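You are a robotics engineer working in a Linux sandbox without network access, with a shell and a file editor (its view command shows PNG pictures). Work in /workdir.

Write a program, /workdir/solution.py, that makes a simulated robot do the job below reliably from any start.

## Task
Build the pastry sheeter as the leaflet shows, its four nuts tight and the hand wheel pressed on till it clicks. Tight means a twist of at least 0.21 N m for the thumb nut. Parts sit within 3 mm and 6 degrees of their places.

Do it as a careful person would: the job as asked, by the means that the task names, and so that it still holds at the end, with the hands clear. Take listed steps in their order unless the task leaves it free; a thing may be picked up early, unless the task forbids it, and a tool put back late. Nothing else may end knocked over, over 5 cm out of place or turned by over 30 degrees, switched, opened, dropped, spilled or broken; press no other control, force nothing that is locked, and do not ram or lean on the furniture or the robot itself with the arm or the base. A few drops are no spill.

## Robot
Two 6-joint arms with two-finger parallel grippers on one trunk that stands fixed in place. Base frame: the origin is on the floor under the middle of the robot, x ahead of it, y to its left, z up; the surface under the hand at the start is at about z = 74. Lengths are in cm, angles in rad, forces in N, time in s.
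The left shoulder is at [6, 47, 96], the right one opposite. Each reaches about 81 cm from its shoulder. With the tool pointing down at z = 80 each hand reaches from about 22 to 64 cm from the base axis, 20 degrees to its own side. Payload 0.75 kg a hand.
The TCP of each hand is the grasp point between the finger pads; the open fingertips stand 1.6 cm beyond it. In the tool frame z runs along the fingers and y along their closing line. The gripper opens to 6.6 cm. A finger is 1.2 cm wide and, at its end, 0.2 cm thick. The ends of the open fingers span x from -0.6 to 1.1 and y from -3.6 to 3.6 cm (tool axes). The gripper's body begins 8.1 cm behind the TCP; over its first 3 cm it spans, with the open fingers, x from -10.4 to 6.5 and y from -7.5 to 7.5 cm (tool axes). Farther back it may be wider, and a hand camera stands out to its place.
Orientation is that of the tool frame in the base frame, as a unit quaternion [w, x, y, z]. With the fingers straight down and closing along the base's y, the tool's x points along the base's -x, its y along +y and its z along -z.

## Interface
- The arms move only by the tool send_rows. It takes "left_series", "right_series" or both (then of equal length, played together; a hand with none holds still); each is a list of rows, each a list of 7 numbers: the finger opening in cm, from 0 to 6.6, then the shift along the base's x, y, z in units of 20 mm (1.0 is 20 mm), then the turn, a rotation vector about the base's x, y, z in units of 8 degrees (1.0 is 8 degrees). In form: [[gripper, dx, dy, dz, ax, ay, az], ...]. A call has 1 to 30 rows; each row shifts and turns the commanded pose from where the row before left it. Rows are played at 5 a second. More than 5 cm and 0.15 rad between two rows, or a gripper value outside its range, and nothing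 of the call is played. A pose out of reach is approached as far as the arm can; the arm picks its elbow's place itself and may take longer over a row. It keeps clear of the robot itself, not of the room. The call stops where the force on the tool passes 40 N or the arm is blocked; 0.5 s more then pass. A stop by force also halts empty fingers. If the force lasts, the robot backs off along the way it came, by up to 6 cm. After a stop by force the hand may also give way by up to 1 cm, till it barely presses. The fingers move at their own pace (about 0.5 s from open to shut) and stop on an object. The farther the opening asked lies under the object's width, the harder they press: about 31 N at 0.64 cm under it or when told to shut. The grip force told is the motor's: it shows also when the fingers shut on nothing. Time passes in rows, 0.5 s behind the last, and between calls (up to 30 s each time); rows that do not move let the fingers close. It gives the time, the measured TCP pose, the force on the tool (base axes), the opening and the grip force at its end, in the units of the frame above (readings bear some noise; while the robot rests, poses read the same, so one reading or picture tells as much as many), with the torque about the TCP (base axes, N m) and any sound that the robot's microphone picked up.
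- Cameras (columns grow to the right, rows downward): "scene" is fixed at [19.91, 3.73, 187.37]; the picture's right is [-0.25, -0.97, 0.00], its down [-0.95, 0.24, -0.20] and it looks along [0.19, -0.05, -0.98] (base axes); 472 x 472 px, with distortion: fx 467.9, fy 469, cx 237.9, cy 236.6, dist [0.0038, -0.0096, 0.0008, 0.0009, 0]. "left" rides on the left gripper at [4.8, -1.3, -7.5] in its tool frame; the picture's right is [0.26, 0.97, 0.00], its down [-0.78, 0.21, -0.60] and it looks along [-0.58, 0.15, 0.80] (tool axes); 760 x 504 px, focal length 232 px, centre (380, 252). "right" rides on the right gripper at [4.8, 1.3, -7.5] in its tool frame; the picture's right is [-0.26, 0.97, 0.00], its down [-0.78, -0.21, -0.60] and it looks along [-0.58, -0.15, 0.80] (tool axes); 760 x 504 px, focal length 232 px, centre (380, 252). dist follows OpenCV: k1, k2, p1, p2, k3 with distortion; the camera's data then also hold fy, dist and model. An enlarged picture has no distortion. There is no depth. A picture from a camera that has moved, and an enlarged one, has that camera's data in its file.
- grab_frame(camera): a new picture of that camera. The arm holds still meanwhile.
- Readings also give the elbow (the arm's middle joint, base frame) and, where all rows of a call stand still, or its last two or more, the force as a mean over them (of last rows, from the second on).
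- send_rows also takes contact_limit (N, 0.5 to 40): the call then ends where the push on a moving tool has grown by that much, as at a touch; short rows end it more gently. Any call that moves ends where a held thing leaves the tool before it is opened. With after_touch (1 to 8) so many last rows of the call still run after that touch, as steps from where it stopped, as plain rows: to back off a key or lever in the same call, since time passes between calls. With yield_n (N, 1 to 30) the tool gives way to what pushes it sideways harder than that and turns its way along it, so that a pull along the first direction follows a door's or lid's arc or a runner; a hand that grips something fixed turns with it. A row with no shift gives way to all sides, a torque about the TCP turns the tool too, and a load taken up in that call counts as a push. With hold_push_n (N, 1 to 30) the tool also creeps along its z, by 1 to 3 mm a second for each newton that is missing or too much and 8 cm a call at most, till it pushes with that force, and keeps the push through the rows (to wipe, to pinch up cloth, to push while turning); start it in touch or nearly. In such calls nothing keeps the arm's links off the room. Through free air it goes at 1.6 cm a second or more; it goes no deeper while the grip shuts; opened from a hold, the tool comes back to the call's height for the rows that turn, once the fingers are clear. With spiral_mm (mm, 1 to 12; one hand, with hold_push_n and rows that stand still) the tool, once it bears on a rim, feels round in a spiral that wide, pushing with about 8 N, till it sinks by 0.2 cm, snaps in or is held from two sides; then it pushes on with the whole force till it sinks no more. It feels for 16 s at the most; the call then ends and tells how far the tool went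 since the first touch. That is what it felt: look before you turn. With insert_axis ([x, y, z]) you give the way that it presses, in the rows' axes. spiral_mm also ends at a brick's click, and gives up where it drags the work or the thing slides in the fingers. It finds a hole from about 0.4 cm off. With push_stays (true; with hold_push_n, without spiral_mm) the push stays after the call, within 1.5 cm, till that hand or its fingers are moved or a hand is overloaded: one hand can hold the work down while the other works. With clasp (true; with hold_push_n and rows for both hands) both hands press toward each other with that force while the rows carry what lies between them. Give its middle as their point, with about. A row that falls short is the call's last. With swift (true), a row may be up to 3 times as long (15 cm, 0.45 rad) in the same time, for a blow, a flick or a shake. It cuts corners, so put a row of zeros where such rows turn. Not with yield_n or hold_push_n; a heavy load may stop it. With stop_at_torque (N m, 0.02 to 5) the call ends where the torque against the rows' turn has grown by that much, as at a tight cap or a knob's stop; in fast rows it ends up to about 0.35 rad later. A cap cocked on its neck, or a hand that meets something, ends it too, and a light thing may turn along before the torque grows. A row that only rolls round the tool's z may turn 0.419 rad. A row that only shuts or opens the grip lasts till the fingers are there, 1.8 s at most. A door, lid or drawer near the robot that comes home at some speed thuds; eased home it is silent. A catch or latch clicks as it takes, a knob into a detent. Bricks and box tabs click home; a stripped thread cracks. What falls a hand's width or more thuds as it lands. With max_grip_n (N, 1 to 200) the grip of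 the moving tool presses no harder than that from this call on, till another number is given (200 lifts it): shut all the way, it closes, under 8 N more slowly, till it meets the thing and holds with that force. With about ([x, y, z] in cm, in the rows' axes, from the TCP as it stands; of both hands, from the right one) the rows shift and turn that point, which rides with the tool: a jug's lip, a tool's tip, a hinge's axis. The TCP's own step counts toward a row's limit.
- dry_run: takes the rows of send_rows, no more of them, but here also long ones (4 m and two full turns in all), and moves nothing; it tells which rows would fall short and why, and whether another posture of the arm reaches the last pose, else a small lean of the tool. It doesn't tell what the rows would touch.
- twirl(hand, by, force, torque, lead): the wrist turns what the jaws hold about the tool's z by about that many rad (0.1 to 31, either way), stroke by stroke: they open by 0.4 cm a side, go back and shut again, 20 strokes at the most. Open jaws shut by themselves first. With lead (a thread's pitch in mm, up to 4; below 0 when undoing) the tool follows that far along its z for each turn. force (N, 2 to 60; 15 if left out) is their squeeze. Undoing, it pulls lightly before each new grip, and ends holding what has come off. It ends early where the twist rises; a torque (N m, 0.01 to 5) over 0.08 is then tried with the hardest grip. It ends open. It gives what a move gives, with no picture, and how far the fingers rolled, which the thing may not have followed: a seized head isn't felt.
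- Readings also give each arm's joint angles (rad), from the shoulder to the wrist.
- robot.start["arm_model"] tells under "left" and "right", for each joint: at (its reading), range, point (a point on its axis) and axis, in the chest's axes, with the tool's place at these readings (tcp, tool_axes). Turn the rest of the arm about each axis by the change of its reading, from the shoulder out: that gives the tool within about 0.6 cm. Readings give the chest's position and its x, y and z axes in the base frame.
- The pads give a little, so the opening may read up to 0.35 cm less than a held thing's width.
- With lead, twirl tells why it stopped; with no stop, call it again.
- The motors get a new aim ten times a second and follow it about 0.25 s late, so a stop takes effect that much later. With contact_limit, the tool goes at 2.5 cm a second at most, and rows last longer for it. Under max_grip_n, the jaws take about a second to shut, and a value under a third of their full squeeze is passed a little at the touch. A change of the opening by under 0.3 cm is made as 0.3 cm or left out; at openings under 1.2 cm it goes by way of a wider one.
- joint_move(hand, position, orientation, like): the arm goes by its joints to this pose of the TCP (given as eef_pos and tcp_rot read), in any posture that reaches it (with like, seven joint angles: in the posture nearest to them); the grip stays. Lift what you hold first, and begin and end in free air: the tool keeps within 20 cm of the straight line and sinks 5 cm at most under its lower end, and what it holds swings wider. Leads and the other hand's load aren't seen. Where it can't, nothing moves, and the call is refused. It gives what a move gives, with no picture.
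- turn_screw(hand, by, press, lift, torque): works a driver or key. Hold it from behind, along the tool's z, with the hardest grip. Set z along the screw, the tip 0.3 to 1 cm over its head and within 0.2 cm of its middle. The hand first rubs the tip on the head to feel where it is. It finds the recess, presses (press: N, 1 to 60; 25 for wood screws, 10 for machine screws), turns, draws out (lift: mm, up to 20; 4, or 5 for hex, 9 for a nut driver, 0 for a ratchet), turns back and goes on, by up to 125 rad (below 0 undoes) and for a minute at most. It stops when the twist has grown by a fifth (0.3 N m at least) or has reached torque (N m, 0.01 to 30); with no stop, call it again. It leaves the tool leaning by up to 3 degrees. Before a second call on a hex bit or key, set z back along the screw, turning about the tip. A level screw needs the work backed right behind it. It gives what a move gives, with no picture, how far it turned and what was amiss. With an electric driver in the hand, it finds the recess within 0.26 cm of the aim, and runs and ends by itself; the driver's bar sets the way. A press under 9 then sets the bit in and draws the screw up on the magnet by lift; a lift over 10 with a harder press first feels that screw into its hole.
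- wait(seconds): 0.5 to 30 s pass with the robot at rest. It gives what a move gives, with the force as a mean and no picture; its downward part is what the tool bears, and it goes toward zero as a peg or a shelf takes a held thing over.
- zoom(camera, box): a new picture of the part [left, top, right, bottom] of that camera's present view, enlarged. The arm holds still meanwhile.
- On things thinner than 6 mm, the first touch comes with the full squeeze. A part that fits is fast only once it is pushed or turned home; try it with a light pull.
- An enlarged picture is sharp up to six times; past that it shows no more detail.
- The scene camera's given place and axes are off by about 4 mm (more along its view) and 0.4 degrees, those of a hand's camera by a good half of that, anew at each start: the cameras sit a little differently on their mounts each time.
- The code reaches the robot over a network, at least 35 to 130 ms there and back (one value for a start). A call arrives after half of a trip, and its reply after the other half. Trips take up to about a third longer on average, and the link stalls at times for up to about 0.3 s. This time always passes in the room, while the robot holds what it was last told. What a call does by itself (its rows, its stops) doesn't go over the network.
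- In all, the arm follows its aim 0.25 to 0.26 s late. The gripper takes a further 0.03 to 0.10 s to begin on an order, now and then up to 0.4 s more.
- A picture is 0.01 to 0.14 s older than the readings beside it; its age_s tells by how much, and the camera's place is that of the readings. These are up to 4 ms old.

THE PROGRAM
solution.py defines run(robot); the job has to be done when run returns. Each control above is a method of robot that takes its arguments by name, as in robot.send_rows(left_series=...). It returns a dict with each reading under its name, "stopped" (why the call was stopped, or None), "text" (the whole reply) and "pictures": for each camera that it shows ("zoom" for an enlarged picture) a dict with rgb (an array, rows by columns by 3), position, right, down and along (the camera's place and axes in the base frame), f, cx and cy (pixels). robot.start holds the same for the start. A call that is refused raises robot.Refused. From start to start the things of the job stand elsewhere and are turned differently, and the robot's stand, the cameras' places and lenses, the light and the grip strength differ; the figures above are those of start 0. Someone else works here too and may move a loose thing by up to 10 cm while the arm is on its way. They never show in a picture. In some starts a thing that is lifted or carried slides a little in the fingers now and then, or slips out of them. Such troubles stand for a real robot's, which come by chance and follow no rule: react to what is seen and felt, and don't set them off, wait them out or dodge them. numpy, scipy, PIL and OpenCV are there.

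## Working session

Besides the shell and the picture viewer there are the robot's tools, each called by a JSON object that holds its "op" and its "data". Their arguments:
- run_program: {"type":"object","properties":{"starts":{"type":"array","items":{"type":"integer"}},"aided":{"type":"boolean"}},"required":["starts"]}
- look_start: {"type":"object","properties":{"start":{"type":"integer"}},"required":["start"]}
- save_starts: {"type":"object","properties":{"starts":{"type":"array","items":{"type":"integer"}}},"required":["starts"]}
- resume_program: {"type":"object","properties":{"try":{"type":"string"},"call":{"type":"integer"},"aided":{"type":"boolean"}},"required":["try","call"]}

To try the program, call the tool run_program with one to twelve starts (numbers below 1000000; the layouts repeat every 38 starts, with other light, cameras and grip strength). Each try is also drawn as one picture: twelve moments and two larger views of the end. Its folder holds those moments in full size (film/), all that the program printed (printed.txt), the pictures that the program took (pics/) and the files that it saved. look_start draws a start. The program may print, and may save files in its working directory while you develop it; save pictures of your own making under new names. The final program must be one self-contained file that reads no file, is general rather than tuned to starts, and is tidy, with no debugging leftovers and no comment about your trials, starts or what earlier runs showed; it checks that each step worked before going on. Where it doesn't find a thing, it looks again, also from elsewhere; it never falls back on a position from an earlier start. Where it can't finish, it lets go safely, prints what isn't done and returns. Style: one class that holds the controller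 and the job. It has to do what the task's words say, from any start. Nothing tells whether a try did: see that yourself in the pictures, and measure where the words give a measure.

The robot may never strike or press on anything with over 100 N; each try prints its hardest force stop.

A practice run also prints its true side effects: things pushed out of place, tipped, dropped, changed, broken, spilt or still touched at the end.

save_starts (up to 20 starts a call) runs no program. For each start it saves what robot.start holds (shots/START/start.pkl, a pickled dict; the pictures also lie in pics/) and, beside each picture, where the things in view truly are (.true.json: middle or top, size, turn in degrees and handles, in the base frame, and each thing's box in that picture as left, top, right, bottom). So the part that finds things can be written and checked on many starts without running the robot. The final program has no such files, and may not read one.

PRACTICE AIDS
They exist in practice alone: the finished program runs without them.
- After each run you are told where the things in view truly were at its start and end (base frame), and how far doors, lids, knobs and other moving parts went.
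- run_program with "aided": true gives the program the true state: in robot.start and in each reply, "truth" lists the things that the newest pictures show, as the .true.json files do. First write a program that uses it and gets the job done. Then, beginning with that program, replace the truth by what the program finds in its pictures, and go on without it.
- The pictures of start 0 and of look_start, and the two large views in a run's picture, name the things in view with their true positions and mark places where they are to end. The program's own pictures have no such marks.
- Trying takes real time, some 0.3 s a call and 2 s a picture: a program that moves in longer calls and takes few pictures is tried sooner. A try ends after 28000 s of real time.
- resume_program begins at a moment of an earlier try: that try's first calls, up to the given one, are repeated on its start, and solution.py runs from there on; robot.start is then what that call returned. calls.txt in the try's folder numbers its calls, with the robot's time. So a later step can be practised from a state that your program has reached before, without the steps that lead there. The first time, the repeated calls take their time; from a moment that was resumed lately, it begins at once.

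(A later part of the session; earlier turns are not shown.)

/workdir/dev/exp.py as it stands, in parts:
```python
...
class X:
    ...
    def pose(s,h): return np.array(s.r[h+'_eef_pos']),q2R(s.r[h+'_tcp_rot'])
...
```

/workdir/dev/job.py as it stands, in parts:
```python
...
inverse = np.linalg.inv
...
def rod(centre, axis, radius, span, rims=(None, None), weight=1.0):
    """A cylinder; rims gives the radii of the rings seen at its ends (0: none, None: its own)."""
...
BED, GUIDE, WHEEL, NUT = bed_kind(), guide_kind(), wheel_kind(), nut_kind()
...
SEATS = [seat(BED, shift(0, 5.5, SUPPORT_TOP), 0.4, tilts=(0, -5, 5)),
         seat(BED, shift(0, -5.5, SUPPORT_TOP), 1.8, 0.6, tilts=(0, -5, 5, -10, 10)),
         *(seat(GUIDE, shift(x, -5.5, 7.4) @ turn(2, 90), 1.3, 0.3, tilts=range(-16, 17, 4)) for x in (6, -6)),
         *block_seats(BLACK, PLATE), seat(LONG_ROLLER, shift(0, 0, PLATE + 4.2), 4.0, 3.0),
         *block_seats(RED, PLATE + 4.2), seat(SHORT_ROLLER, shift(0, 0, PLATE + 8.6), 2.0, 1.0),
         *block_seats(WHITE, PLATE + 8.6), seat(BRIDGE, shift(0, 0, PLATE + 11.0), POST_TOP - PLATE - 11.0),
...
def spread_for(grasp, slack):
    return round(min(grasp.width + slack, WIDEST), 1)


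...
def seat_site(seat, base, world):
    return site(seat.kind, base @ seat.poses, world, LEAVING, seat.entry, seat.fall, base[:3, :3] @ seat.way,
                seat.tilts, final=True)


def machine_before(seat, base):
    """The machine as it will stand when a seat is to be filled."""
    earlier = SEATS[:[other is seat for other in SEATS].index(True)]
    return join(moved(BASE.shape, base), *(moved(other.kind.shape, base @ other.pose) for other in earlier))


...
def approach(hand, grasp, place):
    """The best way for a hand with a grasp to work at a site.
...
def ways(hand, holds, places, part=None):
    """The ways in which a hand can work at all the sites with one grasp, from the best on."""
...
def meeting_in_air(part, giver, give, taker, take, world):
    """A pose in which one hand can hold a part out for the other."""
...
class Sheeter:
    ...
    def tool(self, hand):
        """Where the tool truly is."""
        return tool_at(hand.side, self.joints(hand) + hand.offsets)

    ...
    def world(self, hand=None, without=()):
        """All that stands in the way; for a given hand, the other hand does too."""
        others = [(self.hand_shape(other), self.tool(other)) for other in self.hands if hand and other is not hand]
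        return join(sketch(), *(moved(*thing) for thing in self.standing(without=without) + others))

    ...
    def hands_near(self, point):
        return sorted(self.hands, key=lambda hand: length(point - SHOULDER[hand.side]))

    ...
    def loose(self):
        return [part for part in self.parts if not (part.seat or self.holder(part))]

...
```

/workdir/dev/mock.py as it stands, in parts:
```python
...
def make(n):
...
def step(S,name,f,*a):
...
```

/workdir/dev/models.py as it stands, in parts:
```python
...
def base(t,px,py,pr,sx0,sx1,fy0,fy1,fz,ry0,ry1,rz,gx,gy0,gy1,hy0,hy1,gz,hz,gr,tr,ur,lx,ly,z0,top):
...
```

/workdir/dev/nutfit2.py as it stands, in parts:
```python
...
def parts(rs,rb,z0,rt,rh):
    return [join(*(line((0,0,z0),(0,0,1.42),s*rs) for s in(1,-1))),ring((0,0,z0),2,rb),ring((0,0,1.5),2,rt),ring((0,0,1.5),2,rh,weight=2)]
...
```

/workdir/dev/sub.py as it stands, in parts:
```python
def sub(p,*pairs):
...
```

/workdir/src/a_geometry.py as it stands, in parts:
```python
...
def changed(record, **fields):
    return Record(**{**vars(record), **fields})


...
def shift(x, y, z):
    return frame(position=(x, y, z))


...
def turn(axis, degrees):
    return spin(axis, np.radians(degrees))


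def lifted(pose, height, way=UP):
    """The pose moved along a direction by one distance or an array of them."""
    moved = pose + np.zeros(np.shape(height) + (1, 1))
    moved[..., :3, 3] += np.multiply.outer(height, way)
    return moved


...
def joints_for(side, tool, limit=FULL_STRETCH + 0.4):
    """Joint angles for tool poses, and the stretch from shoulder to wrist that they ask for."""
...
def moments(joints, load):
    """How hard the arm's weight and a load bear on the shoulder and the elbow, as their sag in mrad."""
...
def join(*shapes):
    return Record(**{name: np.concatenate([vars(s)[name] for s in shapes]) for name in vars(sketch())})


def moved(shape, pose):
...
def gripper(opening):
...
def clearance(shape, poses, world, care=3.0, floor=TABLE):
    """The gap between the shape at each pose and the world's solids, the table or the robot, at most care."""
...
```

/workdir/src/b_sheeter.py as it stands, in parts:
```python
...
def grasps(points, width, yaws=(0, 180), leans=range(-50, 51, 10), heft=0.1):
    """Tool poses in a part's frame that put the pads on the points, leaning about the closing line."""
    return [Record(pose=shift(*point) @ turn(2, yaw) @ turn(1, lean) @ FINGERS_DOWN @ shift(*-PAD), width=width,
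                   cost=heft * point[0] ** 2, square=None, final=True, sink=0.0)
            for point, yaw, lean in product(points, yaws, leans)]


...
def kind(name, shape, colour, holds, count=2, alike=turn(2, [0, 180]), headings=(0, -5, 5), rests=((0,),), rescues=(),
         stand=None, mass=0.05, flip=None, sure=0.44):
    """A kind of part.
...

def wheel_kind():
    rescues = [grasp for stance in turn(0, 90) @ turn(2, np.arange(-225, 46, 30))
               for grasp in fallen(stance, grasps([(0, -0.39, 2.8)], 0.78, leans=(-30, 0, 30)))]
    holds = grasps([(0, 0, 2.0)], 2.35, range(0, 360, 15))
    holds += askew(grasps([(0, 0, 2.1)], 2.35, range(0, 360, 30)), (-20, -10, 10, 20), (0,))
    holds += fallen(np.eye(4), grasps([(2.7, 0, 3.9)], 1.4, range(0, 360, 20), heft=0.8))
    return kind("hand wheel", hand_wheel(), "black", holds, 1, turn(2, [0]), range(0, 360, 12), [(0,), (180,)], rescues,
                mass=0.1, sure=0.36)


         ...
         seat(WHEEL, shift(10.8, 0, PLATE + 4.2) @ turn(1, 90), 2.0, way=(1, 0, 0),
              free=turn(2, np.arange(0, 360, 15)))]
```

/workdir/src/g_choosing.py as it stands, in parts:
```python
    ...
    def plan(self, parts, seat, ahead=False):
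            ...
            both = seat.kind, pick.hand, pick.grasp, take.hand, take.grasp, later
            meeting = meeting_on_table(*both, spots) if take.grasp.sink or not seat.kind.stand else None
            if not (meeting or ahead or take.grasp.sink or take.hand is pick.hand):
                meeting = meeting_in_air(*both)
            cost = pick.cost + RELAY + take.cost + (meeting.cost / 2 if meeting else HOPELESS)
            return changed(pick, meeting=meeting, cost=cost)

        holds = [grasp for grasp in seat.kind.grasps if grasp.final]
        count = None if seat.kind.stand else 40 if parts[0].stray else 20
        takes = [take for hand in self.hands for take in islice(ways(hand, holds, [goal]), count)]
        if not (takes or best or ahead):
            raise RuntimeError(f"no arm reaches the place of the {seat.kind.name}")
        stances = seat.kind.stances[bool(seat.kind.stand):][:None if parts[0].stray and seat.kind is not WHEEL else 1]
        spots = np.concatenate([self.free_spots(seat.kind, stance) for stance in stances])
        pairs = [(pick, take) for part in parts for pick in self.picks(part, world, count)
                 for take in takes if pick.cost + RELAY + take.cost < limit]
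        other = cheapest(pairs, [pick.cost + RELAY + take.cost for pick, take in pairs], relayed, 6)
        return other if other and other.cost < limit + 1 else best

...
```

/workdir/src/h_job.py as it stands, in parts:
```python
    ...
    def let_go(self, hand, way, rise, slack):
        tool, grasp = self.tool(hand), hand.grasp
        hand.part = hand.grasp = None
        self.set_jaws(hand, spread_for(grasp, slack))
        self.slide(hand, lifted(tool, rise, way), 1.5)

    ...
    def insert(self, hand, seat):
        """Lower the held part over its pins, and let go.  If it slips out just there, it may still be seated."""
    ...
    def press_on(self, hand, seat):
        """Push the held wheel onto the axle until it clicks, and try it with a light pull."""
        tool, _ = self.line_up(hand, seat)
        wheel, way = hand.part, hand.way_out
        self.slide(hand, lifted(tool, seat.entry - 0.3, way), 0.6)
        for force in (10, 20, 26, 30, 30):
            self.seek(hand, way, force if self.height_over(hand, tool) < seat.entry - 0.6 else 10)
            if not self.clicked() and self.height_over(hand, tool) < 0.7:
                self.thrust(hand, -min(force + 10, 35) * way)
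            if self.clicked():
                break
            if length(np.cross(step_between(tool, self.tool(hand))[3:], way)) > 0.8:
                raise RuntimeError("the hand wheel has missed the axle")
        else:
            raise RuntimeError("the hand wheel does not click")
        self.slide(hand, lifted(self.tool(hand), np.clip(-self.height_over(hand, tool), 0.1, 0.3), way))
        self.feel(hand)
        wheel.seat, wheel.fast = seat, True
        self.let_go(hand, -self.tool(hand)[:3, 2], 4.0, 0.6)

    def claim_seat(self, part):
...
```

```bash
cd /workdir/dev && export OMP_NUM_THREADS=1 OPENBLAS_NUM_THREADS=1 && cat > t_far.py <<'E'
from mock import *
seat=SEATS[-1]
fam={}
fam['hub']=[(('hub',z,y,l),g) for z in (2.0,2.4) for y in (180,) for l in list(range(-85,86,5)) for g in grasps([(0,0,z)],2.35,(y,),(l,))]
fam['rim']=[(('rim',a,y,l),changed(g,pose=inverse(st)@g.pose)) for a in (-180,-135,-90,-45,0) for st in [turn(0,90)@turn(2,a)] for y in (0,180) for l in range(-40,41,10) for g in grasps([(0,-.39,3.0)],.78,(y,),(l,))]
fam['handle']=[(('h',z,y,l),g) for z in (3.3,3.9,4.4) for y in range(0,360,20) for l in [*range(-130,-59,5),*range(60,131,5)] for g in grasps([(2.7,0,z)],1.4,(y,),(l,))]
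aloft=shift(0,0,200); disc=moved(join(rod((0,0,0),2,3.6,(0,.78)),rod((0,0,0),2,1.2,(.78,3.0))),aloft)
fam['handle']=[(n,g) for n,g in fam['handle'] if min(clearance(gripper(w),(aloft@g.pose)[None],disc)[0] for w in (1.4,2.6))>.2]
d2=moved(rod((0,0,0),2,3.7,(0,.78)),aloft)
fam['hub']=[(n,g) for n,g in fam['hub'] if clearance(gripper(2.35),(aloft@g.pose)[None],d2)[0]>.05]
for n in map(int,sys.argv[1:]):
    S=make(n); W=machine_before(seat,S.base); place=seat_site(seat,S.base,W)
    h=S.hands_near(S.base[:3,3])[0]; print(n,h.side,h.far_edge)
    for k,G in fam.items():
        R=[]
        for nm_,g in G:
            a=approach(h,g,place)
            if a.pose is not None:
                t=a.pose@g.pose; R.append((a.cost,nm_,joints_for(h.side,t)[1],joints_for(h.side,lifted(t,3,place.way))[1],np.degrees(np.arccos(-t[2,2])),clearance(gripper(spread_for(g,.6)),t[None],W)[0],joints_for(h.side,t)[0].round(1)))
        R.sort(key=lambda r:r[0]); print(' ',k,len(G),len(R))
        for r in R[:4]: print('    %.1f %s d %.1f %.1f lean %.0f gap %.1f %s'%r)
E
python3 t_far.py 9 23 29
```

```text
9 right 63.79999999999983
  hub 67 0
  rim 90 0
  handle 586 10
    13.6 ('h', 3.9, 340, 105) d 55.1 58.0 lean 56 gap 0.4 [0.2 1.  1.1 1.2 0.8 2.8]
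    14.4 ('h', 3.9, 0, 105) d 55.0 57.9 lean 61 gap 0.5 [0.2 1.  1.1 1.3 0.9 2.7]
    16.2 ('h', 4.4, 0, 105) d 55.5 58.4 lean 61 gap 0.8 [0.2 1.1 1.  1.3 0.9 2.7]
    18.1 ('h', 3.9, 20, 105) d 55.0 57.9 lean 66 gap 0.5 [0.2 1.1 1.1 1.4 0.9 2.6]
23 left 61.0
  hub 67 0
  rim 90 0
  handle 586 30
    11.7 ('h', 4.4, 20, 110) d 53.7 56.6 lean 57 gap 0.4 [-0.3  1.   1.2 -1.3  0.8 -2.6]
    12.0 ('h', 4.4, 20, 105) d 55.2 58.2 lean 56 gap 0.8 [-0.3  1.   1.  -1.2  0.9 -2.7]
    12.1 ('h', 3.9, 20, 105) d 54.8 57.7 lean 56 gap 0.4 [-0.3  1.   1.1 -1.2  0.9 -2.7]
    13.4 ('h', 4.4, 0, 110) d 53.6 56.6 lean 62 gap 0.4 [-0.3  1.   1.2 -1.4  0.8 -2.6]
29 left 61.0
  hub 67 0
  rim 90 0
  handle 586 82
    6.8 ('h', 4.4, 20, 105) d 52.2 54.9 lean 56 gap 0.8 [-0.4  0.9  1.3 -1.4  0.7 -2.7]
    7.4 ('h', 3.9, 20, 105) d 51.7 54.5 lean 56 gap 0.4 [-0.4  0.9  1.3 -1.4  0.7 -2.6]
    7.7 ('h', 4.4, 300, 105) d 52.8 55.6 lean 61 gap 0.4 [-0.5  0.9  1.2 -1.5  0.7 -2.7]
    7.9 ('h', 3.9, 0, 105) d 51.5 54.3 lean 61 gap 0.4 [-0.4  0.9  1.3 -1.5  0.7 -2.5]
```

```bash
cd /workdir/dev && export OMP_NUM_THREADS=1 OPENBLAS_NUM_THREADS=1 && cat > t_far.py <<'E'
from mock import *
seat=SEATS[-1]
seat=changed(seat,poses=seat.pose@turn(2,np.arange(0,360,5)),tilts=np.zeros(72))
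G=[(('h',z,y,l),g) for z in (3.6,3.9,4.2) for y in range(0,360,15) for l in [*range(-120,-89,3),*range(90,121,3)] for g in grasps([(2.7,0,z)],1.4,(y,),(l,))]
aloft=shift(0,0,200); disc=moved(join(rod((0,0,0),2,3.7,(0,.78)),rod((0,0,0),2,1.2,(.78,3.0))),aloft)
G=[(n,g) for n,g in G if min(clearance(gripper(w),(aloft@g.pose)[None],disc)[0] for w in (1.4,2.6))>.15]
for n in map(int,sys.argv[1:]):
    S=make(n); W=machine_before(SEATS[-1],S.base); place=seat_site(seat,S.base,W)
    h=S.hands_near(S.base[:3,3])[0]; print(n,h.side,h.far_edge,[p.pose[:2,3].round() for p in S.parts if p.kind is WHEEL])
    R={}
    for nm_,g in G:
        a=approach(h,g,place)
        if a.pose is not None:
            t=a.pose@g.pose; R.setdefault((nm_[2],nm_[3]>0),[]).append((a.cost,nm_,joints_for(h.side,t)[1],joints_for(h.side,lifted(t,3,place.way))[1],np.degrees(np.arccos(-t[2,2])),clearance(gripper(spread_for(g,.6)),t[None],W)[0],moments(joints_for(h.side,t)[0],.1)[0],joints_for(h.side,t)[0].round(1)))
    for k in sorted(R): print('    %.1f %s d %.1f %.1f lean %.0f gap %.1f M %.0f %s'%min(R[k],key=lambda r:r[0]))
E
python3 t_far.py 9 23 29
```

```text
9 right 63.79999999999983 [array([ 57., -47.])]
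    12.2 ('h', 3.6, 0, 108) d 53.8 56.7 lean 66 gap 0.2 M 31 [0.2 1.  1.2 1.5 0.9 2.5]
    13.6 ('h', 4.2, 15, 105) d 55.4 58.3 lean 61 gap 0.6 M 32 [0.2 1.  1.  1.3 0.9 2.7]
    14.1 ('h', 3.9, 30, 105) d 55.2 58.1 lean 61 gap 0.2 M 31 [0.2 1.  1.  1.3 0.9 2.7]
    31.3 ('h', 3.9, 45, 105) d 55.4 58.3 lean 61 gap 0.1 M 32 [0.2 1.  1.  1.3 0.8 2.8]
    50.4 ('h', 4.2, 135, -105) d 56.4 59.2 lean 47 gap 0.3 M 32 [ 0.3  1.   0.9  0.9  0.8 -0.1]
    21.4 ('h', 3.6, 150, -105) d 56.2 59.1 lean 42 gap 0.2 M 32 [ 0.3  1.   1.   0.8  0.8 -0. ]
    17.6 ('h', 3.6, 165, -105) d 55.9 58.7 lean 47 gap 0.2 M 32 [ 0.3  1.   1.   0.9  0.8 -0.1]
    19.3 ('h', 3.6, 180, -105) d 56.0 58.9 lean 47 gap 0.2 M 32 [ 0.3  1.   1.   0.9  0.8 -0.1]
    13.1 ('h', 3.9, 195, -108) d 55.1 58.0 lean 52 gap 0.2 M 31 [ 0.3  1.   1.1  1.1  0.7 -0.2]
    17.3 ('h', 3.6, 210, -105) d 55.6 58.5 lean 56 gap 0.2 M 32 [ 0.3  1.   1.   1.2  0.8 -0.3]
    47.0 ('h', 4.2, 225, -105) d 56.4 59.2 lean 56 gap 0.4 M 32 [ 0.3  1.   0.9  1.1  0.8 -0.2]
    19.4 ('h', 3.6, 315, 105) d 54.9 57.8 lean 56 gap 0.3 M 31 [0.2 1.  1.1 1.2 0.8 2.7]
    14.3 ('h', 3.9, 330, 108) d 54.3 57.1 lean 57 gap 0.2 M 31 [0.2 1.  1.1 1.3 0.8 2.7]
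    11.6 ('h', 3.6, 345, 108) d 53.8 56.7 lean 62 gap 0.2 M 31 [0.2 1.  1.1 1.4 0.8 2.6]
23 left 61.0 [array([ 58., -16.])]
    10.8 ('h', 4.2, 0, 108) d 54.1 57.0 lean 57 gap 0.3 M 31 [-0.3  1.   1.1 -1.2  0.8 -2.7]
    10.6 ('h', 4.2, 15, 108) d 54.1 57.0 lean 57 gap 0.3 M 31 [-0.3  1.   1.1 -1.3  0.8 -2.7]
    11.3 ('h', 4.2, 30, 108) d 54.2 57.1 lean 52 gap 0.2 M 31 [-0.3  1.   1.1 -1.1  0.8 -2.8]
    18.3 ('h', 4.2, 45, 105) d 55.1 58.1 lean 56 gap 0.5 M 31 [-0.3  1.1  1.1 -1.2  0.9 -2.7]
    27.7 ('h', 4.2, 120, -108) d 54.8 57.7 lean 71 gap 0.4 M 31 [-0.3  1.1  1.1 -1.5  1.   0.6]
    20.4 ('h', 4.2, 135, -111) d 53.7 56.6 lean 67 gap 0.4 M 31 [-0.3  1.   1.2 -1.5  0.9  0.6]
    15.7 ('h', 3.9, 150, -111) d 53.3 56.3 lean 62 gap 0.2 M 31 [-0.3  1.   1.2 -1.4  0.8  0.6]
    13.7 ('h', 4.2, 165, -114) d 52.7 55.6 lean 63 gap 0.2 M 30 [-0.3  1.   1.2 -1.5  0.8  0.6]
    14.0 ('h', 4.2, 180, -111) d 53.6 56.5 lean 58 gap 0.4 M 31 [-0.3  1.   1.2 -1.3  0.8  0.5]
    13.3 ('h', 4.2, 195, -111) d 53.7 56.6 lean 53 gap 0.2 M 31 [-0.3  1.   1.2 -1.2  0.7  0.4]
    15.4 ('h', 4.2, 210, -108) d 54.8 57.8 lean 48 gap 0.4 M 31 [-0.4  1.   1.1 -1.   0.8  0.3]
    17.8 ('h', 4.2, 225, -108) d 54.8 57.8 lean 48 gap 0.2 M 31 [-0.4  1.   1.1 -1.   0.8  0.3]
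    24.5 ('h', 4.2, 240, -105) d 56.1 59.0 lean 42 gap 0.5 M 32 [-0.4  1.   1.  -0.8  0.8  0.1]
    13.8 ('h', 4.2, 300, 105) d 55.3 58.2 lean 66 gap 0.4 M 31 [-0.3  1.1  1.  -1.4  1.  -2.7]
    12.3 ('h', 4.2, 315, 105) d 55.2 58.1 lean 61 gap 0.4 M 31 [-0.3  1.   1.  -1.3  0.9 -2.7]
    11.0 ('h', 4.2, 330, 108) d 54.1 57.1 lean 62 gap 0.3 M 31 [-0.3  1.   1.1 -1.4  0.9 -2.6]
    10.3 ('h', 4.2, 345, 108) d 54.2 57.1 lean 57 gap 0.3 M 31 [-0.3  1.   1.1 -1.2  0.8 -2.7]
29 left 61.0 [array([ 57., -19.])]
    6.4 ('h', 4.2, 0, 105) d 52.1 54.8 lean 56 gap 0.6 M 30 [-0.4  0.9  1.3 -1.4  0.7 -2.7]
    6.3 ('h', 4.2, 15, 105) d 52.0 54.8 lean 56 gap 0.6 M 30 [-0.4  0.9  1.3 -1.4  0.7 -2.7]
    7.6 ('h', 4.2, 30, 105) d 52.3 55.1 lean 52 gap 0.4 M 30 [-0.5  0.9  1.3 -1.2  0.6 -2.8]
    10.3 ('h', 4.2, 45, 105) d 52.4 55.1 lean 52 gap 0.1 M 30 [-0.5  0.9  1.2 -1.2  0.6 -2.8]
    14.7 ('h', 4.2, 60, 99) d 56.5 59.1 lean 31 gap 0.5 M 32 [-0.5  1.   0.9 -0.5  0.9  2.8]
    16.0 ('h', 4.2, 75, 99) d 56.5 59.2 lean 31 gap 0.3 M 32 [-0.5  1.   0.9 -0.5  0.9  2.9]
    31.3 ('h', 4.2, 105, -99) d 55.1 57.8 lean 60 gap 0.3 M 31 [-0.5  1.   1.1 -1.3  0.8  0.3]
    16.2 ('h', 4.2, 120, -105) d 52.7 55.5 lean 66 gap 0.6 M 31 [-0.4  1.   1.2 -1.6  0.8  0.6]
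    11.4 ('h', 3.9, 135, -111) d 50.6 53.3 lean 67 gap 0.2 M 30 [-0.5  0.9  1.4 -1.8  0.7  0.8]
    9.1 ('h', 3.9, 150, -111) d 50.6 53.3 lean 62 gap 0.1 M 30 [-0.5  0.9  1.4 -1.7  0.6  0.7]
    8.0 ('h', 4.2, 165, -108) d 51.8 54.5 lean 57 gap 0.7 M 30 [-0.5  0.9  1.3 -1.4  0.6  0.5]
    7.2 ('h', 3.9, 180, -108) d 51.8 54.5 lean 52 gap 0.5 M 30 [-0.5  0.9  1.3 -1.2  0.6  0.4]
    6.7 ('h', 4.2, 195, -111) d 51.2 53.8 lean 53 gap 0.3 M 30 [-0.5  0.9  1.3 -1.3  0.5  0.5]
    7.4 ('h', 4.2, 210, -108) d 52.4 55.1 lean 48 gap 0.4 M 30 [-0.5  0.9  1.2 -1.1  0.6  0.2]
    9.6 ('h', 4.2, 225, -108) d 52.4 55.0 lean 48 gap 0.2 M 30 [-0.5  0.9  1.3 -1.1  0.6  0.2]
    11.2 ('h', 4.2, 240, -105) d 53.8 56.4 lean 42 gap 0.4 M 31 [-0.5  0.9  1.2 -0.8  0.6  0. ]
    23.1 ('h', 4.2, 255, -99) d 55.7 58.4 lean 41 gap 0.5 M 31 [-0.5  1.   1.  -0.8  0.8 -0. ]
    10.9 ('h', 4.2, 285, 99) d 54.4 57.1 lean 65 gap 0.8 M 31 [-0.4  1.   1.1 -1.5  0.9 -2.7]
    8.3 ('h', 4.2, 300, 102) d 53.5 56.2 lean 61 gap 0.5 M 31 [-0.5  1.   1.2 -1.4  0.8 -2.7]
    6.8 ('h', 4.2, 315, 105) d 52.4 55.1 lean 61 gap 0.4 M 30 [-0.5  0.9  1.2 -1.5  0.7 -2.6]
    6.0 ('h', 4.2, 330, 105) d 52.1 54.9 lean 61 gap 0.6 M 30 [-0.4  0.9  1.3 -1.5  0.7 -2.6]
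    6.1 ('h', 4.2, 345, 105) d 51.9 54.7 lean 61 gap 0.6 M 30 [-0.4  0.9  1.3 -1.5  0.7 -2.6]
```

```bash
cd /workdir && for d in runs/04[7-9]_* runs/050_start[26]; do n=$(grep -n "plan hand wheel" $d/log.txt | tail -1 | cut -d: -f1); [ -n "$n" ] && { echo "== $d"; tail -n +$n $d/log.txt | grep -A30 settle | grep -v "feel\|DONE\|STOP.*sank" | sed 's/  */ /g; s/send_rows stopped in row [0-9]* //' | cut -c1-75 | tr '\n' '|' | cut -c1-700; echo; }; done
```

```text
== runs/048_start24
 882 settle 1 mm[ 0.3 0.4 -0.1] deg[-0.1 -0.1 -0.2]| 883 slide [ 0.3 -2. -0.5] F[-15. -8. 6.] d44.4| 884 SEEK [-1.7 22.1 1.4] [-1. 0.4 -0.3]| HEARD 885 heard: snap| 885 SEEK thrust 20 [-0.5 1.1 0. ] [-0.3 -0.1 0.3]| 886 slide [-0.3 2.3 0. ] F[ 14. 8. -16.] d45.1|889 m35 plan thumb nut 0s cost 1.7 right +0.0/-5 | 896 sight thumb nut sc 0.71 n 87 mm[-4.2 0.1 0.2] deg[ 0. 0. -6.]| 897 slide [-1. -0.2 0.6] F[-4. -4. 4.] d43.6| 898 sight thumb nut sc 0.68 n 85 mm[ 0.1 -0.2 0.2] deg[ 0.3 0.1 -0. ]| 899 settle 1 mm[-0. -0.5 -0.3] deg[ 0. -0. -0.1]| 900 slide [ 0.3 0.6 -0.4] F[2. 4. 6.] d43.6| 901 settle 1 mm[-0.3 -0.5 1. ] deg[ 0.1 -0.1 -0.2]| 902 shut 2.70| 903 slide [-0.1 -0.7 -2.7] F[ -1. -2. -1

== runs/048_start28
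 502 settle 2 mm[-0.5 -0.2 -0.5] deg[-0. 0.2 0.1]| 503 slide [ 1.2 -0.8 0.1] F[-11. -5. 8.] d36.8| HEARD 504 heard: snap| 504 SEEK [ 0.5 22.2 0.6] [-1. 0.8 -0. ]| 505 slide [-0.2 1.4 1.1] F[ 9. 6. -17.] d37.4|508 m17 plan thumb nut 0s cost 1.2 right +0.0/+0 | 515 sight thumb nut sc 0.61 n 88 mm[ 0.4 0.2 -0.1] deg[ 0. 0.1 -6. ]| 516 slide [-0.3 -1.1 -1.3] F[-0. -0. 5.] d43.7| 517 sight thumb nut sc 0.62 n 87 mm[-0.2 -0.2 -0.1] deg[-0. 0.1 0.1]| 519 settle 2 mm[-0.7 0.4 -0.1] deg[ 0.1 -0.1 0.3]| 520 slide [-1. -0.3 -0.9] F[-4. -6. 5.] d43.6| 521 settle 1 mm[0.1 0.5 1.5] deg[ 0. -0. -0.1]| 522 shut 2.70| 523 slide [-0.2 -1.1 0.1] F[ -1. -4. -10.] d43.6|524 m17 plan thumb nut 0s cost 0.1 right -

== runs/048_start30
 642 settle 5 mm[-0.1 -0.3 0.4] deg[ 0. 0.1 -0.1]| 643 slide [ 1.3 -1.2 0. ] F[-15. -10. 8.] d46.9| 644 SEEK [ 0.4 9.9 -1.2] [-0.7 0.5 -0.8]| STOP 645 (right hand): the force on the tool passed its limit at 40 N (the| HEARD 645 heard: snap| 645 SEEK [ 1. 12.7 2. ] [-0.7 0.2 1.4]| 646 slide [-0.6 1.1 1.2] F[ 16. 11. -19.] d48.0|649 m20 plan thumb nut 0s cost 4.4 right +0.0/-25 | 655 sight thumb nut sc 0.82 n 77 mm[-0.7 0.8 0.2] deg[0.3 0.1 6. ]| 656 slide [-0.4 -1. -1. ] F[-11. -14. 4.] d49.6| 657 sight thumb nut sc 0.82 n 72 mm[-0.1 0.2 0.2] deg[0.3 0.1 0.1]| 658 settle 1 mm[-0.3 0.9 -0. ] deg[ 0.1 -0.1 -0.1]| 659 slide [ 0.5 -0.2 -0.1] F[2. 3. 5.] d49.5| 660 settle 1 mm[-0.4 -0.6 -0. ] deg[

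== runs/048_start31
 572 settle 1 mm[ 0.2 -0.4 -0.2] deg[-0. 0.1 0.3]| 573 slide [ 0.6 -0.7 -0.2] F[-9. -9. 8.] d36.5| 574 SEEK [ 0.7 9.7 -1.3] [-1.5 0.9 -0.6]| STOP 575 (right hand): the force on the tool passed its limit at 40 N (the| HEARD 575 heard: snap| 575 SEEK [ 3.5 12.1 1.8] [-0.4 4. 0.1]| 576 slide [0.1 1.8 1.4] F[ 13. 8. -16.] d38.7|579 m20 plan thumb nut 0s cost 1.4 right +0.0/+0 | 585 sight thumb nut sc 0.70 n 88 mm[-1.6 2.8 -0.7] deg[-0.1 -0.1 -6. ]| 586 slide [-0.2 0.3 1.3] F[ -6. -12. 5.] d50.0| 587 sight thumb nut sc 0.62 n 87 mm[-0.2 -0.5 -0.4] deg[0. 0. 0.]| 588 settle 1 mm[ 0.5 -1. 0.4] deg[0.1 0.2 0.3]| 589 slide [0.6 0.4 0.5] F[ -6. -13. 5.] d49.8| 590 settle 1 mm[-0.1 0.1 -0.1] deg[ 0.1 -

== runs/049_start33
 617 settle 3 mm[-0.2 -0.6 0.3] deg[-0. 0.1 -0.1]| 618 slide [-0.2 1. 0.1] F[-11. 5. 4.] d40.3| HEARD 619 heard: snap| 619 SEEK [ 1.6 -21.8 0.9] [2.5 1. 0.5]| 620 slide [ 0.1 -2.4 -0.3] F[ 10. -7. -16.] d41.3|623 m21 plan thumb nut 0s cost 1.3 left +0.0/+0 | 629 sight thumb nut sc 0.75 n 88 mm[ 2.3 3.8 -1.8] deg[0. 0.2 0. ]| 630 slide [-0.5 0.7 -1.1] F[ 2. -3. 4.] d55.3| 631 sight thumb nut sc 0.72 n 87 mm[ 0.2 -0. -0. ] deg[ 0.1 0.1 -0.1]| 634 settle 3 mm[ 0.5 -0.4 -0.2] deg[ 0.1 -0. -0. ]| 635 slide [-0.7 -0. -0.2] F[ 3. -5. 5.] d55.2| 638 settle 3 mm[-0.2 -0.1 -0.9] deg[ 0.1 -0.2 0.1]| 639 shut 2.66| 640 slide [-0. 0.6 -1.5] F[-0. 2. -8.] d55.3|641 m21 plan thumb nut 0s cost 0.0 left +0.0

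== runs/049_start34
 586 settle 1 mm[ 0.3 -0.2 -0.2] deg[-0.1 0. -0.3]| 587 slide [ 0.6 -0.6 0.4] F[ 12. -1. -10.] d41.8| 588 SEEK [ 1.3 19.7 -0.1] [-0.4 0.3 -0.6]| 589 SEEK thrust 20 [-0.5 0.2 0.2] [ 0. -0.1 0.2]| 590 SEEK [-0.5 0.4 -0.6] [ 0.8 -2.7 -2.2]| HEARD 591 heard: snap| 591 SEEK thrust 30 [-1.6 1.7 0.7] [-0.2 0.1 0.4]| 592 slide [-0.5 2.9 0. ] F[ 21. -1. -10.] d40.8|595 m21 plan thumb nut 0s cost 1.0 right +0.0/+0 | 601 sight thumb nut sc 0.61 n 88 mm[-1.2 1.4 -0.3] deg[ 0.1 -0.2 0.1]| 602 slide [ 0.3 -0.4 -1.3] F[3. 3. 5.] d44.4| 603 sight thumb nut sc 0.67 n 87 mm[ 0. 0.2 -0.3] deg[0.2 0. 0.3]| 604 settle 1 mm[ 0.7 -0.9 0.3] deg[-0.1 0.3 -0.3]| 605 slide [-0.3 0.2 -0.8] F[-3. -5. 6.] d44.3| 606 sett

== runs/049_start35
 669 settle 1 mm[-0.2 -0.2 -0. ] deg[-0. 0.4 -0.4]| 670 slide [-0.1 -0.1 -0. ] F[-12. -9. 8.] d48.4| STOP 671 (right hand): the force on the tool passed its limit at 40 N (the| 671 SEEK [ 2.3 19.2 -0.1] [-0.2 0.6 0.1]| HEARD 672 heard: snap| 672 SEEK thrust 20 [-0.6 1.1 0.6] [-0.2 -0.6 0.5]| 673 slide [0.1 2.5 1.1] F[ 16. 14. -19.] d49.6|676 m21 plan thumb nut 0s cost 3.8 left +0.0/-25 | 683 sight thumb nut sc 0.86 n 75 mm[ 1.5 0.5 -0.1] deg[-0.3 0.1 -0. ]| 684 slide [-0.9 2.4 -2.3] F[-0. -0. 6.] d36.5| 685 sight thumb nut sc 0.87 n 74 mm[ 0.3 -0.1 0.1] deg[-0.3 0. 0.1]| 687 settle 2 mm[-0.7 0.6 0.6] deg[-0. -0.2 0.4]| 688 slide [-0.6 -0.5 -0.6] F[-11. 4. 6.] d36.5| 690 settle 2 mm[-0.6 0.1 

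== runs/050_start2
 640 settle 2 mm[ 0.1 -0.5 -0.2] deg[0. 0.1 0.2]| 641 slide [0.5 0.4 0.2] F[-10. -6. 5.] d33.9| HEARD 642 heard: snap| 642 SEEK [ 0.8 19.2 0.3] [-2. 1.2 -0.8]| 643 slide [-0.6 1.5 0.5] F[ 15. 7. -17.] d34.9|646 m23 plan thumb nut 0s cost 0.9 right +0.0/+0 | 652 sight thumb nut sc 0.72 n 87 mm[ 1.4 -0.8 -0.3] deg[-0. -0. 0.]| 653 slide [ 0.5 -0.9 0. ] F[2. 1. 6.] d34.9| 654 sight thumb nut sc 0.76 n 87 mm[-0.2 -0.1 0.1] deg[ 0. -0.1 0. ]| 655 settle 1 mm[0.2 0.3 0.7] deg[ 0. -0. 0.]| 656 slide [0.5 0.3 0.2] F[-3. -1. 6.] d34.8| 657 settle 1 mm[ 0.1 0.6 -0.5] deg[-0.3 0.1 0.1]| 658 shut 2.70| 659 slide [-1.7 -1.5 -1.3] F[ -0. -1. -11.] d34.9|660 m23 plan thumb nut 0s cost 0.1 right -0.0/-0 | 6

== runs/050_start6
 640 settle 1 mm[-0.4 0.7 0.2] deg[-0.1 0.2 0.1]| 641 slide [0.2 0.6 0.2] F[-12. -12. 2.] d48.3| HEARD 642 heard: snap| 642 SEEK [ 3. 18.9 -0.1] [-1.2 0.4 0.5]| 643 slide [-0.4 2.4 1. ] F[ 15. 16. -11.] d50.1|646 m21 plan thumb nut 0s cost 2.1 right +0.0/-10 | 653 sight thumb nut sc 0.66 n 87 mm[ 1.2 -0.1 -0.7] deg[-0.1 -0.1 -0. ]| 654 slide [-0.5 -0.3 -1.2] F[2. 2. 5.] d48.2| 655 sight thumb nut sc 0.62 n 87 mm[0.1 0. 0.2] deg[ 0. -0.1 0.1]| 657 settle 2 mm[-0.6 -0.3 0.6] deg[ 0.1 -0.1 0.2]| 658 slide [-1.2 -1.1 0.3] F[1. 4. 5.] d48.2| 659 settle 1 mm[-0.7 0.2 -0.5] deg[ 0.1 -0.2 -0.2]| 660 shut 2.64| 661 slide [-1.2 0.1 -1.3] F[ 1. 3. -10.] d48.3|662 m21 plan thumb nut 0s cost 0.4 right +0
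```

```bash
cd /workdir && cat > /tmp/e.py <<'E'
import sys; sys.path.insert(0,'/workdir/dev')
from sub import sub
sub('b_sheeter.py',
('''def wheel_kind():
''','''def wheel_kind():
    """A wheel is held by its hub; where the axle points away from the robot, by its crank from beyond the rim."""
'''),
('''    return kind("hand wheel",''','''    for side in (1, -1):
        holds += grasps([(2.7, 0, 4.0)], 1.4, np.arange(60, 121, 15) - 90 * side, side * np.arange(102, 109, 3), 2.7)
    return kind("hand wheel",'''),
("free=turn(2, np.arange(0, 360, 15)))]","free=turn(2, np.arange(0, 360, 5)))]"))
sub('g_choosing.py',
('''        count = None if seat.kind.stand else 40 if parts[0].stray else 20
        takes = [take for hand in self.hands for take in islice(ways(hand, holds, [goal]), count)]
        if not (takes or best or ahead):
            raise RuntimeError(f"no arm reaches the place of the {seat.kind.name}")
''','''        count = None if seat.kind.stand else 40 if parts[0].stray else 20
        takes = [take for hand in self.hands for take in islice(ways(hand, holds, [goal]), count)]
        if not (takes or best or ahead):
            raise RuntimeError(f"no arm reaches the place of the {seat.kind.name}")
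        if seat.kind is WHEEL and not best:
            count = 150
'''))
sub('h_job.py',
('''        self.let_go(hand, -self.tool(hand)[:3, 2], 4.0, 0.6)
''','''        back = -self.tool(hand)[:3, 2]
        self.let_go(hand, back + max(0.3 - back @ way, 0) * way, 4.0, 0.6)
'''))
E
python3 /tmp/e.py && ./mk.sh && export OMP_NUM_THREADS=1 OPENBLAS_NUM_THREADS=1 && cd dev && cat > t_far2.py <<'E'
from mock import *
aloft=shift(0,0,200); disc=moved(join(rod((0,0,0),2,3.7,(0,.78)),rod((0,0,0),2,1.2,(.78,3.0))),aloft)
print(np.round([min(clearance(gripper(w),(aloft@g.pose)[None],disc)[0] for w in (1.4,2.6)) for g in WHEEL.grasps[-30:]],2))
class M2(Mock):
    def hand_over(s,h,m):
        for H,T in ((h,m.pose@h.grasp.pose),(m.taker,m.pose@m.turn@m.take.pose)): print('  ',H.side,T[:3,3].round(),T[:3,2].round(2),joints_for(H.side,T)[0].round(1),'cost %.0f'%m.cost)
        super().hand_over(h,m)
    def plan(s,*a,**k):
        t=time.time(); p=super().plan(*a,**k); print('  plan %.0fs'%(time.time()-t),p and p.cost); return p
for n in map(int,sys.argv[1:]):
    S=make(n); S.__class__=M2; S.lines=[]
    for seat in SEATS[:-1]:
        p=next(p for p in S.loose() if p.kind is seat.kind); p.seat=seat; p.pose=S.base@seat.pose
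    step(S,'@wheel',S.complete,SEATS[-1]); step(S,'@back',S.stand_back); print(n,S.lines)
E
python3 t_far2.py 9 23 29
```

```text
[0.51 0.55 0.6  0.66 0.64 0.62 0.9  0.87 0.85 0.66 0.64 0.62 0.51 0.55
 0.6  0.51 0.55 0.6  0.66 0.64 0.62 0.9  0.87 0.85 0.66 0.64 0.62 0.51
 0.55 0.6 ]
  plan 1s None
  plan 0s None
  plan 1s 45.72642019920765
  plan 0s 43.78306957510227
   left [30. -8. 88.] [-0.01 -0.88 -0.47] [-1.   0.6  1.7 -1.8  0.5  2.5] cost 9
   right [ 28. -10.  91.] [ 0.01  0.88 -0.47] [0.7 0.2 2.3 1.9 0.8 0.6] cost 9
  plan 0s 14.524891271503122
9 ['@wheel c46 r+0.0/+0 >T(31,-0) l+0.0/+20 >Ar+2.7/+75 LIM[5]', '@back c0 LIM[5]']
  plan 2s None
  plan 0s None
  plan 5s None
  plan 0s None
  plan 5s None
  plan 0s None
  plan 5s None
  plan 0s None
  plan 5s None
  plan 0s None
  plan 4s None
  plan 4s None
  plan 3s None
  plan 2s None
23 ['@wheel c40 r+0.0/+20 >T(27,-0) r+0.0/+0 >T(27,-0) r+0.0/+0 >T(27,-0) r+0.0/+0 >T(27,-0) r+0.0/+0 FAIL the hand wheel does not get to its place 44s', '@back c0 ']
  plan 2s 44.25181222155109
  plan 0s None
  plan 2s 42.08916878088606
  plan 0s None
  plan 2s 42.08916878088606
  plan 0s None
  plan 2s 42.08916878088606
  plan 0s None
  plan 2s 42.08916878088606
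  plan 0s None
  plan 2s 42.08916878088606
  plan 0s None
  plan 2s 42.08916878088606
  plan 0s None
29 ['@wheel c44 r+0.0/+14~ >T(25,-2) r+0.0/+14~ >T(25,-2) r+0.0/+14~ >T(25,-2) r+0.0/+14~ >T(25,-2) r+0.0/+14~ FAIL the hand wheel does not get to its place 19s', '@back c0 ']
```

```bash
cd /workdir/dev && export OMP_NUM_THREADS=1 OPENBLAS_NUM_THREADS=1 && cat > t_far3.py <<'E'
from mock import *
for n in map(int,sys.argv[1:]):
    S=make(n)
    for seat in SEATS[:-1]:
        p=next(p for p in S.loose() if p.kind is seat.kind); p.seat=seat; p.pose=S.base@seat.pose
    seat=SEATS[-1]; W=S.world(); goal=seat_site(seat,S.base,W); taker,giver=S.hands_near(S.base[:3,3])
    T=list(ways(taker,WHEEL.grasps[-30:],[goal])); print(n,[([g is t.grasp for g in WHEEL.grasps[-30:]].index(True),round(t.cost)) for t in T])
    for t in T[:2]+[t for t in T if any(g is t.grasp for g in WHEEL.grasps[-15:])][:1]:
        print(' take',[g is t.grasp for g in WHEEL.grasps[-30:]].index(True))
        for lean in (-40,-30,-20,-10,0,10,20,30,40):
            print('  %3d'%lean,' '.join('%2.0f'%m.cost if m else ' .' for y in range(0,360,15) for m in [meeting_in_air(WHEEL,giver,grasps([(0,0,2.0)],2.35,(y,),(lean,))[0],taker,t.grasp,W)]))
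E
python3 t_far3.py 23 29 | head -64
```

```text
23 [(11, 31), (7, 31), (10, 31), (4, 32), (8, 32), (1, 32), (14, 32), (13, 33), (23, 35), (29, 35), (26, 36), (5, 36), (20, 37), (17, 39), (25, 39), (28, 40), (22, 40), (19, 40), (16, 42), (0, 54), (2, 56)]
 take 11
  -40 11 11  .  .  .  .  .  .  .  .  .  .  .  .  .  .  .  .  .  .  .  .  .  .
  -30  .  .  .  .  .  .  .  .  .  .  .  .  .  .  .  .  .  .  .  .  .  .  .  .
  -20  .  .  .  .  .  .  .  .  .  .  .  .  .  .  .  .  .  .  .  .  .  .  .  .
  -10  .  .  .  .  .  .  .  .  .  .  .  .  .  .  .  .  .  .  .  .  .  .  .  .
    0  .  .  .  .  .  .  .  .  .  .  .  .  .  .  .  .  .  .  .  .  .  .  .  .
   10  .  .  .  .  .  .  .  .  .  .  .  .  .  .  .  .  .  .  .  .  .  .  .  .
   20  .  .  .  .  .  .  .  .  .  .  .  .  . 11  .  .  .  .  .  .  .  .  .  .
   30  .  .  .  .  .  .  .  .  .  .  .  .  . 11  .  .  .  .  .  .  .  .  .  .
   40  .  .  .  .  .  .  .  .  .  .  .  . 11 11  .  .  .  .  .  .  .  .  .  .
 take 7
  -40 11 11  .  .  .  .  .  .  .  .  .  .  .  .  .  .  .  .  .  .  .  .  .  .
  -30 10  .  .  .  .  .  .  .  .  .  .  .  .  .  .  .  .  .  .  .  .  .  .  .
  -20  .  .  .  .  .  .  .  .  .  .  .  .  .  .  .  .  .  .  .  .  .  .  .  .
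  -10  .  .  .  .  .  .  .  .  .  .  .  .  .  .  .  .  .  .  .  .  .  .  .  .
    0  .  .  .  .  .  .  .  .  .  .  .  .  .  .  .  .  .  .  .  .  .  .  .  .
   10  .  .  .  .  .  .  .  .  .  .  .  .  .  .  .  .  .  .  .  .  .  .  .  .
   20  .  .  .  .  .  .  .  .  .  .  .  .  .  .  .  .  .  .  .  .  .  .  .  .
   30  .  .  .  .  .  .  .  .  .  .  .  . 10  .  .  .  .  .  .  .  .  .  .  .
   40  .  .  .  .  .  .  .  .  .  .  . 11 11 12  .  .  .  .  .  .  .  .  .  .
 take 23
  -40 11  .  .  .  .  .  .  .  .  .  .  .  .  .  .  .  .  .  .  .  .  .  .  .
  -30 10  .  .  .  .  .  .  .  .  .  .  .  .  .  .  .  .  .  .  .  .  .  .  .
  -20  .  .  .  .  .  .  .  .  .  .  .  .  .  .  .  .  .  .  .  .  .  .  .  .
  -10  .  .  .  .  .  .  .  .  .  .  .  .  .  .  .  .  .  .  .  .  .  .  .  .
    0  .  .  .  .  .  .  .  .  .  .  .  .  .  .  .  .  .  .  .  .  .  .  .  .
   10  .  .  .  .  .  .  .  .  .  .  .  .  .  .  .  .  .  .  .  .  .  .  .  .
   20  .  .  .  .  .  .  .  .  .  .  .  .  .  .  .  .  .  .  .  .  .  .  .  .
   30  .  .  .  .  .  .  .  .  .  .  .  . 10  .  .  .  .  .  .  .  .  .  .  .
   40  .  .  .  .  .  .  .  .  .  .  .  . 10  .  .  .  .  .  .  .  .  .  .  .
29 [(3, 26), (1, 26), (0, 27), (4, 27), (10, 27), (23, 27), (7, 27), (11, 27), (9, 27), (6, 27), (20, 28), (26, 28), (14, 28), (13, 28), (29, 28), (25, 28), (8, 28), (28, 29), (12, 29), (22, 30), (19, 30), (17, 30), (16, 31), (24, 31), (27, 32), (21, 32), (18, 32), (5, 33), (15, 33), (2, 52)]
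 take 3
  -40 11  .  .  .  .  .  .  .  .  .  .  .  .  .  .  .  .  .  .  .  .  .  . 11
  -30  .  .  .  .  .  .  .  .  .  .  .  .  .  .  .  .  .  .  .  .  .  .  . 11
  -20  .  .  .  .  .  .  .  .  .  .  .  .  .  .  .  .  .  .  .  .  .  .  .  .
  -10  .  .  .  .  .  .  .  .  .  .  .  .  .  .  .  .  .  .  .  .  .  .  .  .
    0  .  .  .  .  .  .  .  .  .  .  .  .  .  .  .  .  .  .  .  .  .  .  .  .
   10  .  .  .  .  .  .  .  .  .  .  .  .  .  .  .  .  .  .  .  .  .  .  .  .
   20  .  .  .  .  .  .  .  .  .  .  .  .  .  .  .  .  .  .  .  .  .  .  .  .
   30  .  .  .  .  .  .  .  .  .  .  . 11  .  .  .  .  .  .  .  .  .  .  .  .
   40  .  .  .  .  .  .  .  .  .  .  . 11 11  .  .  .  .  .  .  .  .  .  .  .
 take 1
  -40  .  .  .  .  .  .  .  .  .  .  .  .  .  .  .  .  .  .  .  .  .  .  . 12
  -30  .  .  .  .  .  .  .  .  .  .  .  .  .  .  .  .  .  .  .  .  .  .  . 11
  -20  .  .  .  .  .  .  .  .  .  .  .  .  .  .  .  .  .  .  .  .  .  .  . 10
  -10  .  .  .  .  .  .  .  .  .  .  .  .  .  .  .  .  .  .  .  .  .  .  .  .
    0  .  .  .  .  .  .  .  .  .  .  .  .  .  .  .  .  .  .  .  .  .  .  .  .
   10  .  .  .  .  .  .  .  .  .  .  .  .  .  .  .  .  .  .  .  .  .  .  .  .
   20  .  .  .  .  .  .  .  .  .  .  . 10  .  .  .  .  .  .  .  .  .  .  .  .
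   30  .  .  .  .  .  .  .  .  .  .  . 10  .  .  .  .  .  .  .  .  .  .  .  .
   40  .  .  .  .  .  .  .  .  .  . 12 12  .  .  .  .  .  .  .  .  .  .  .  .
 take 23
  -40 12  .  .  .  .  .  .  .  .  .  .  .  .  .  .  .  .  .  .  .  .  .  .  .
  -30 10  .  .  .  .  .  .  .  .  .  .  .  .  .  .  .  .  .  .  .  .  .  .  .
  -20  .  .  .  .  .  .  .  .  .  .  .  .  .  .  .  .  .  .  .  .  .  .  .  .
  -10  .  .  .  .  .  .  .  .  .  .  .  .  .  .  .  .  .  .  .  .  .  .  .  .
    0  .  .  .  .  .  .  .  .  .  .  .  .  .  .  .  .  .  .  .  .  .  .  .  .
   10  .  .  .  .  .  .  .  .  .  .  .  .  .  .  .  .  .  .  .  .  .  .  .  .
   20  .  .  .  .  .  .  .  .  .  .  .  .  .  .  .  .  .  .  .  .  .  .  .  .
   30  .  .  .  .  .  .  .  .  .  .  .  . 10  .  .  .  .  .  .  .  .  .  .  .
   40  .  .  .  .  .  .  .  .  .  .  .  . 11  .  .  .  .  .  .  .  .  .  .  .
```

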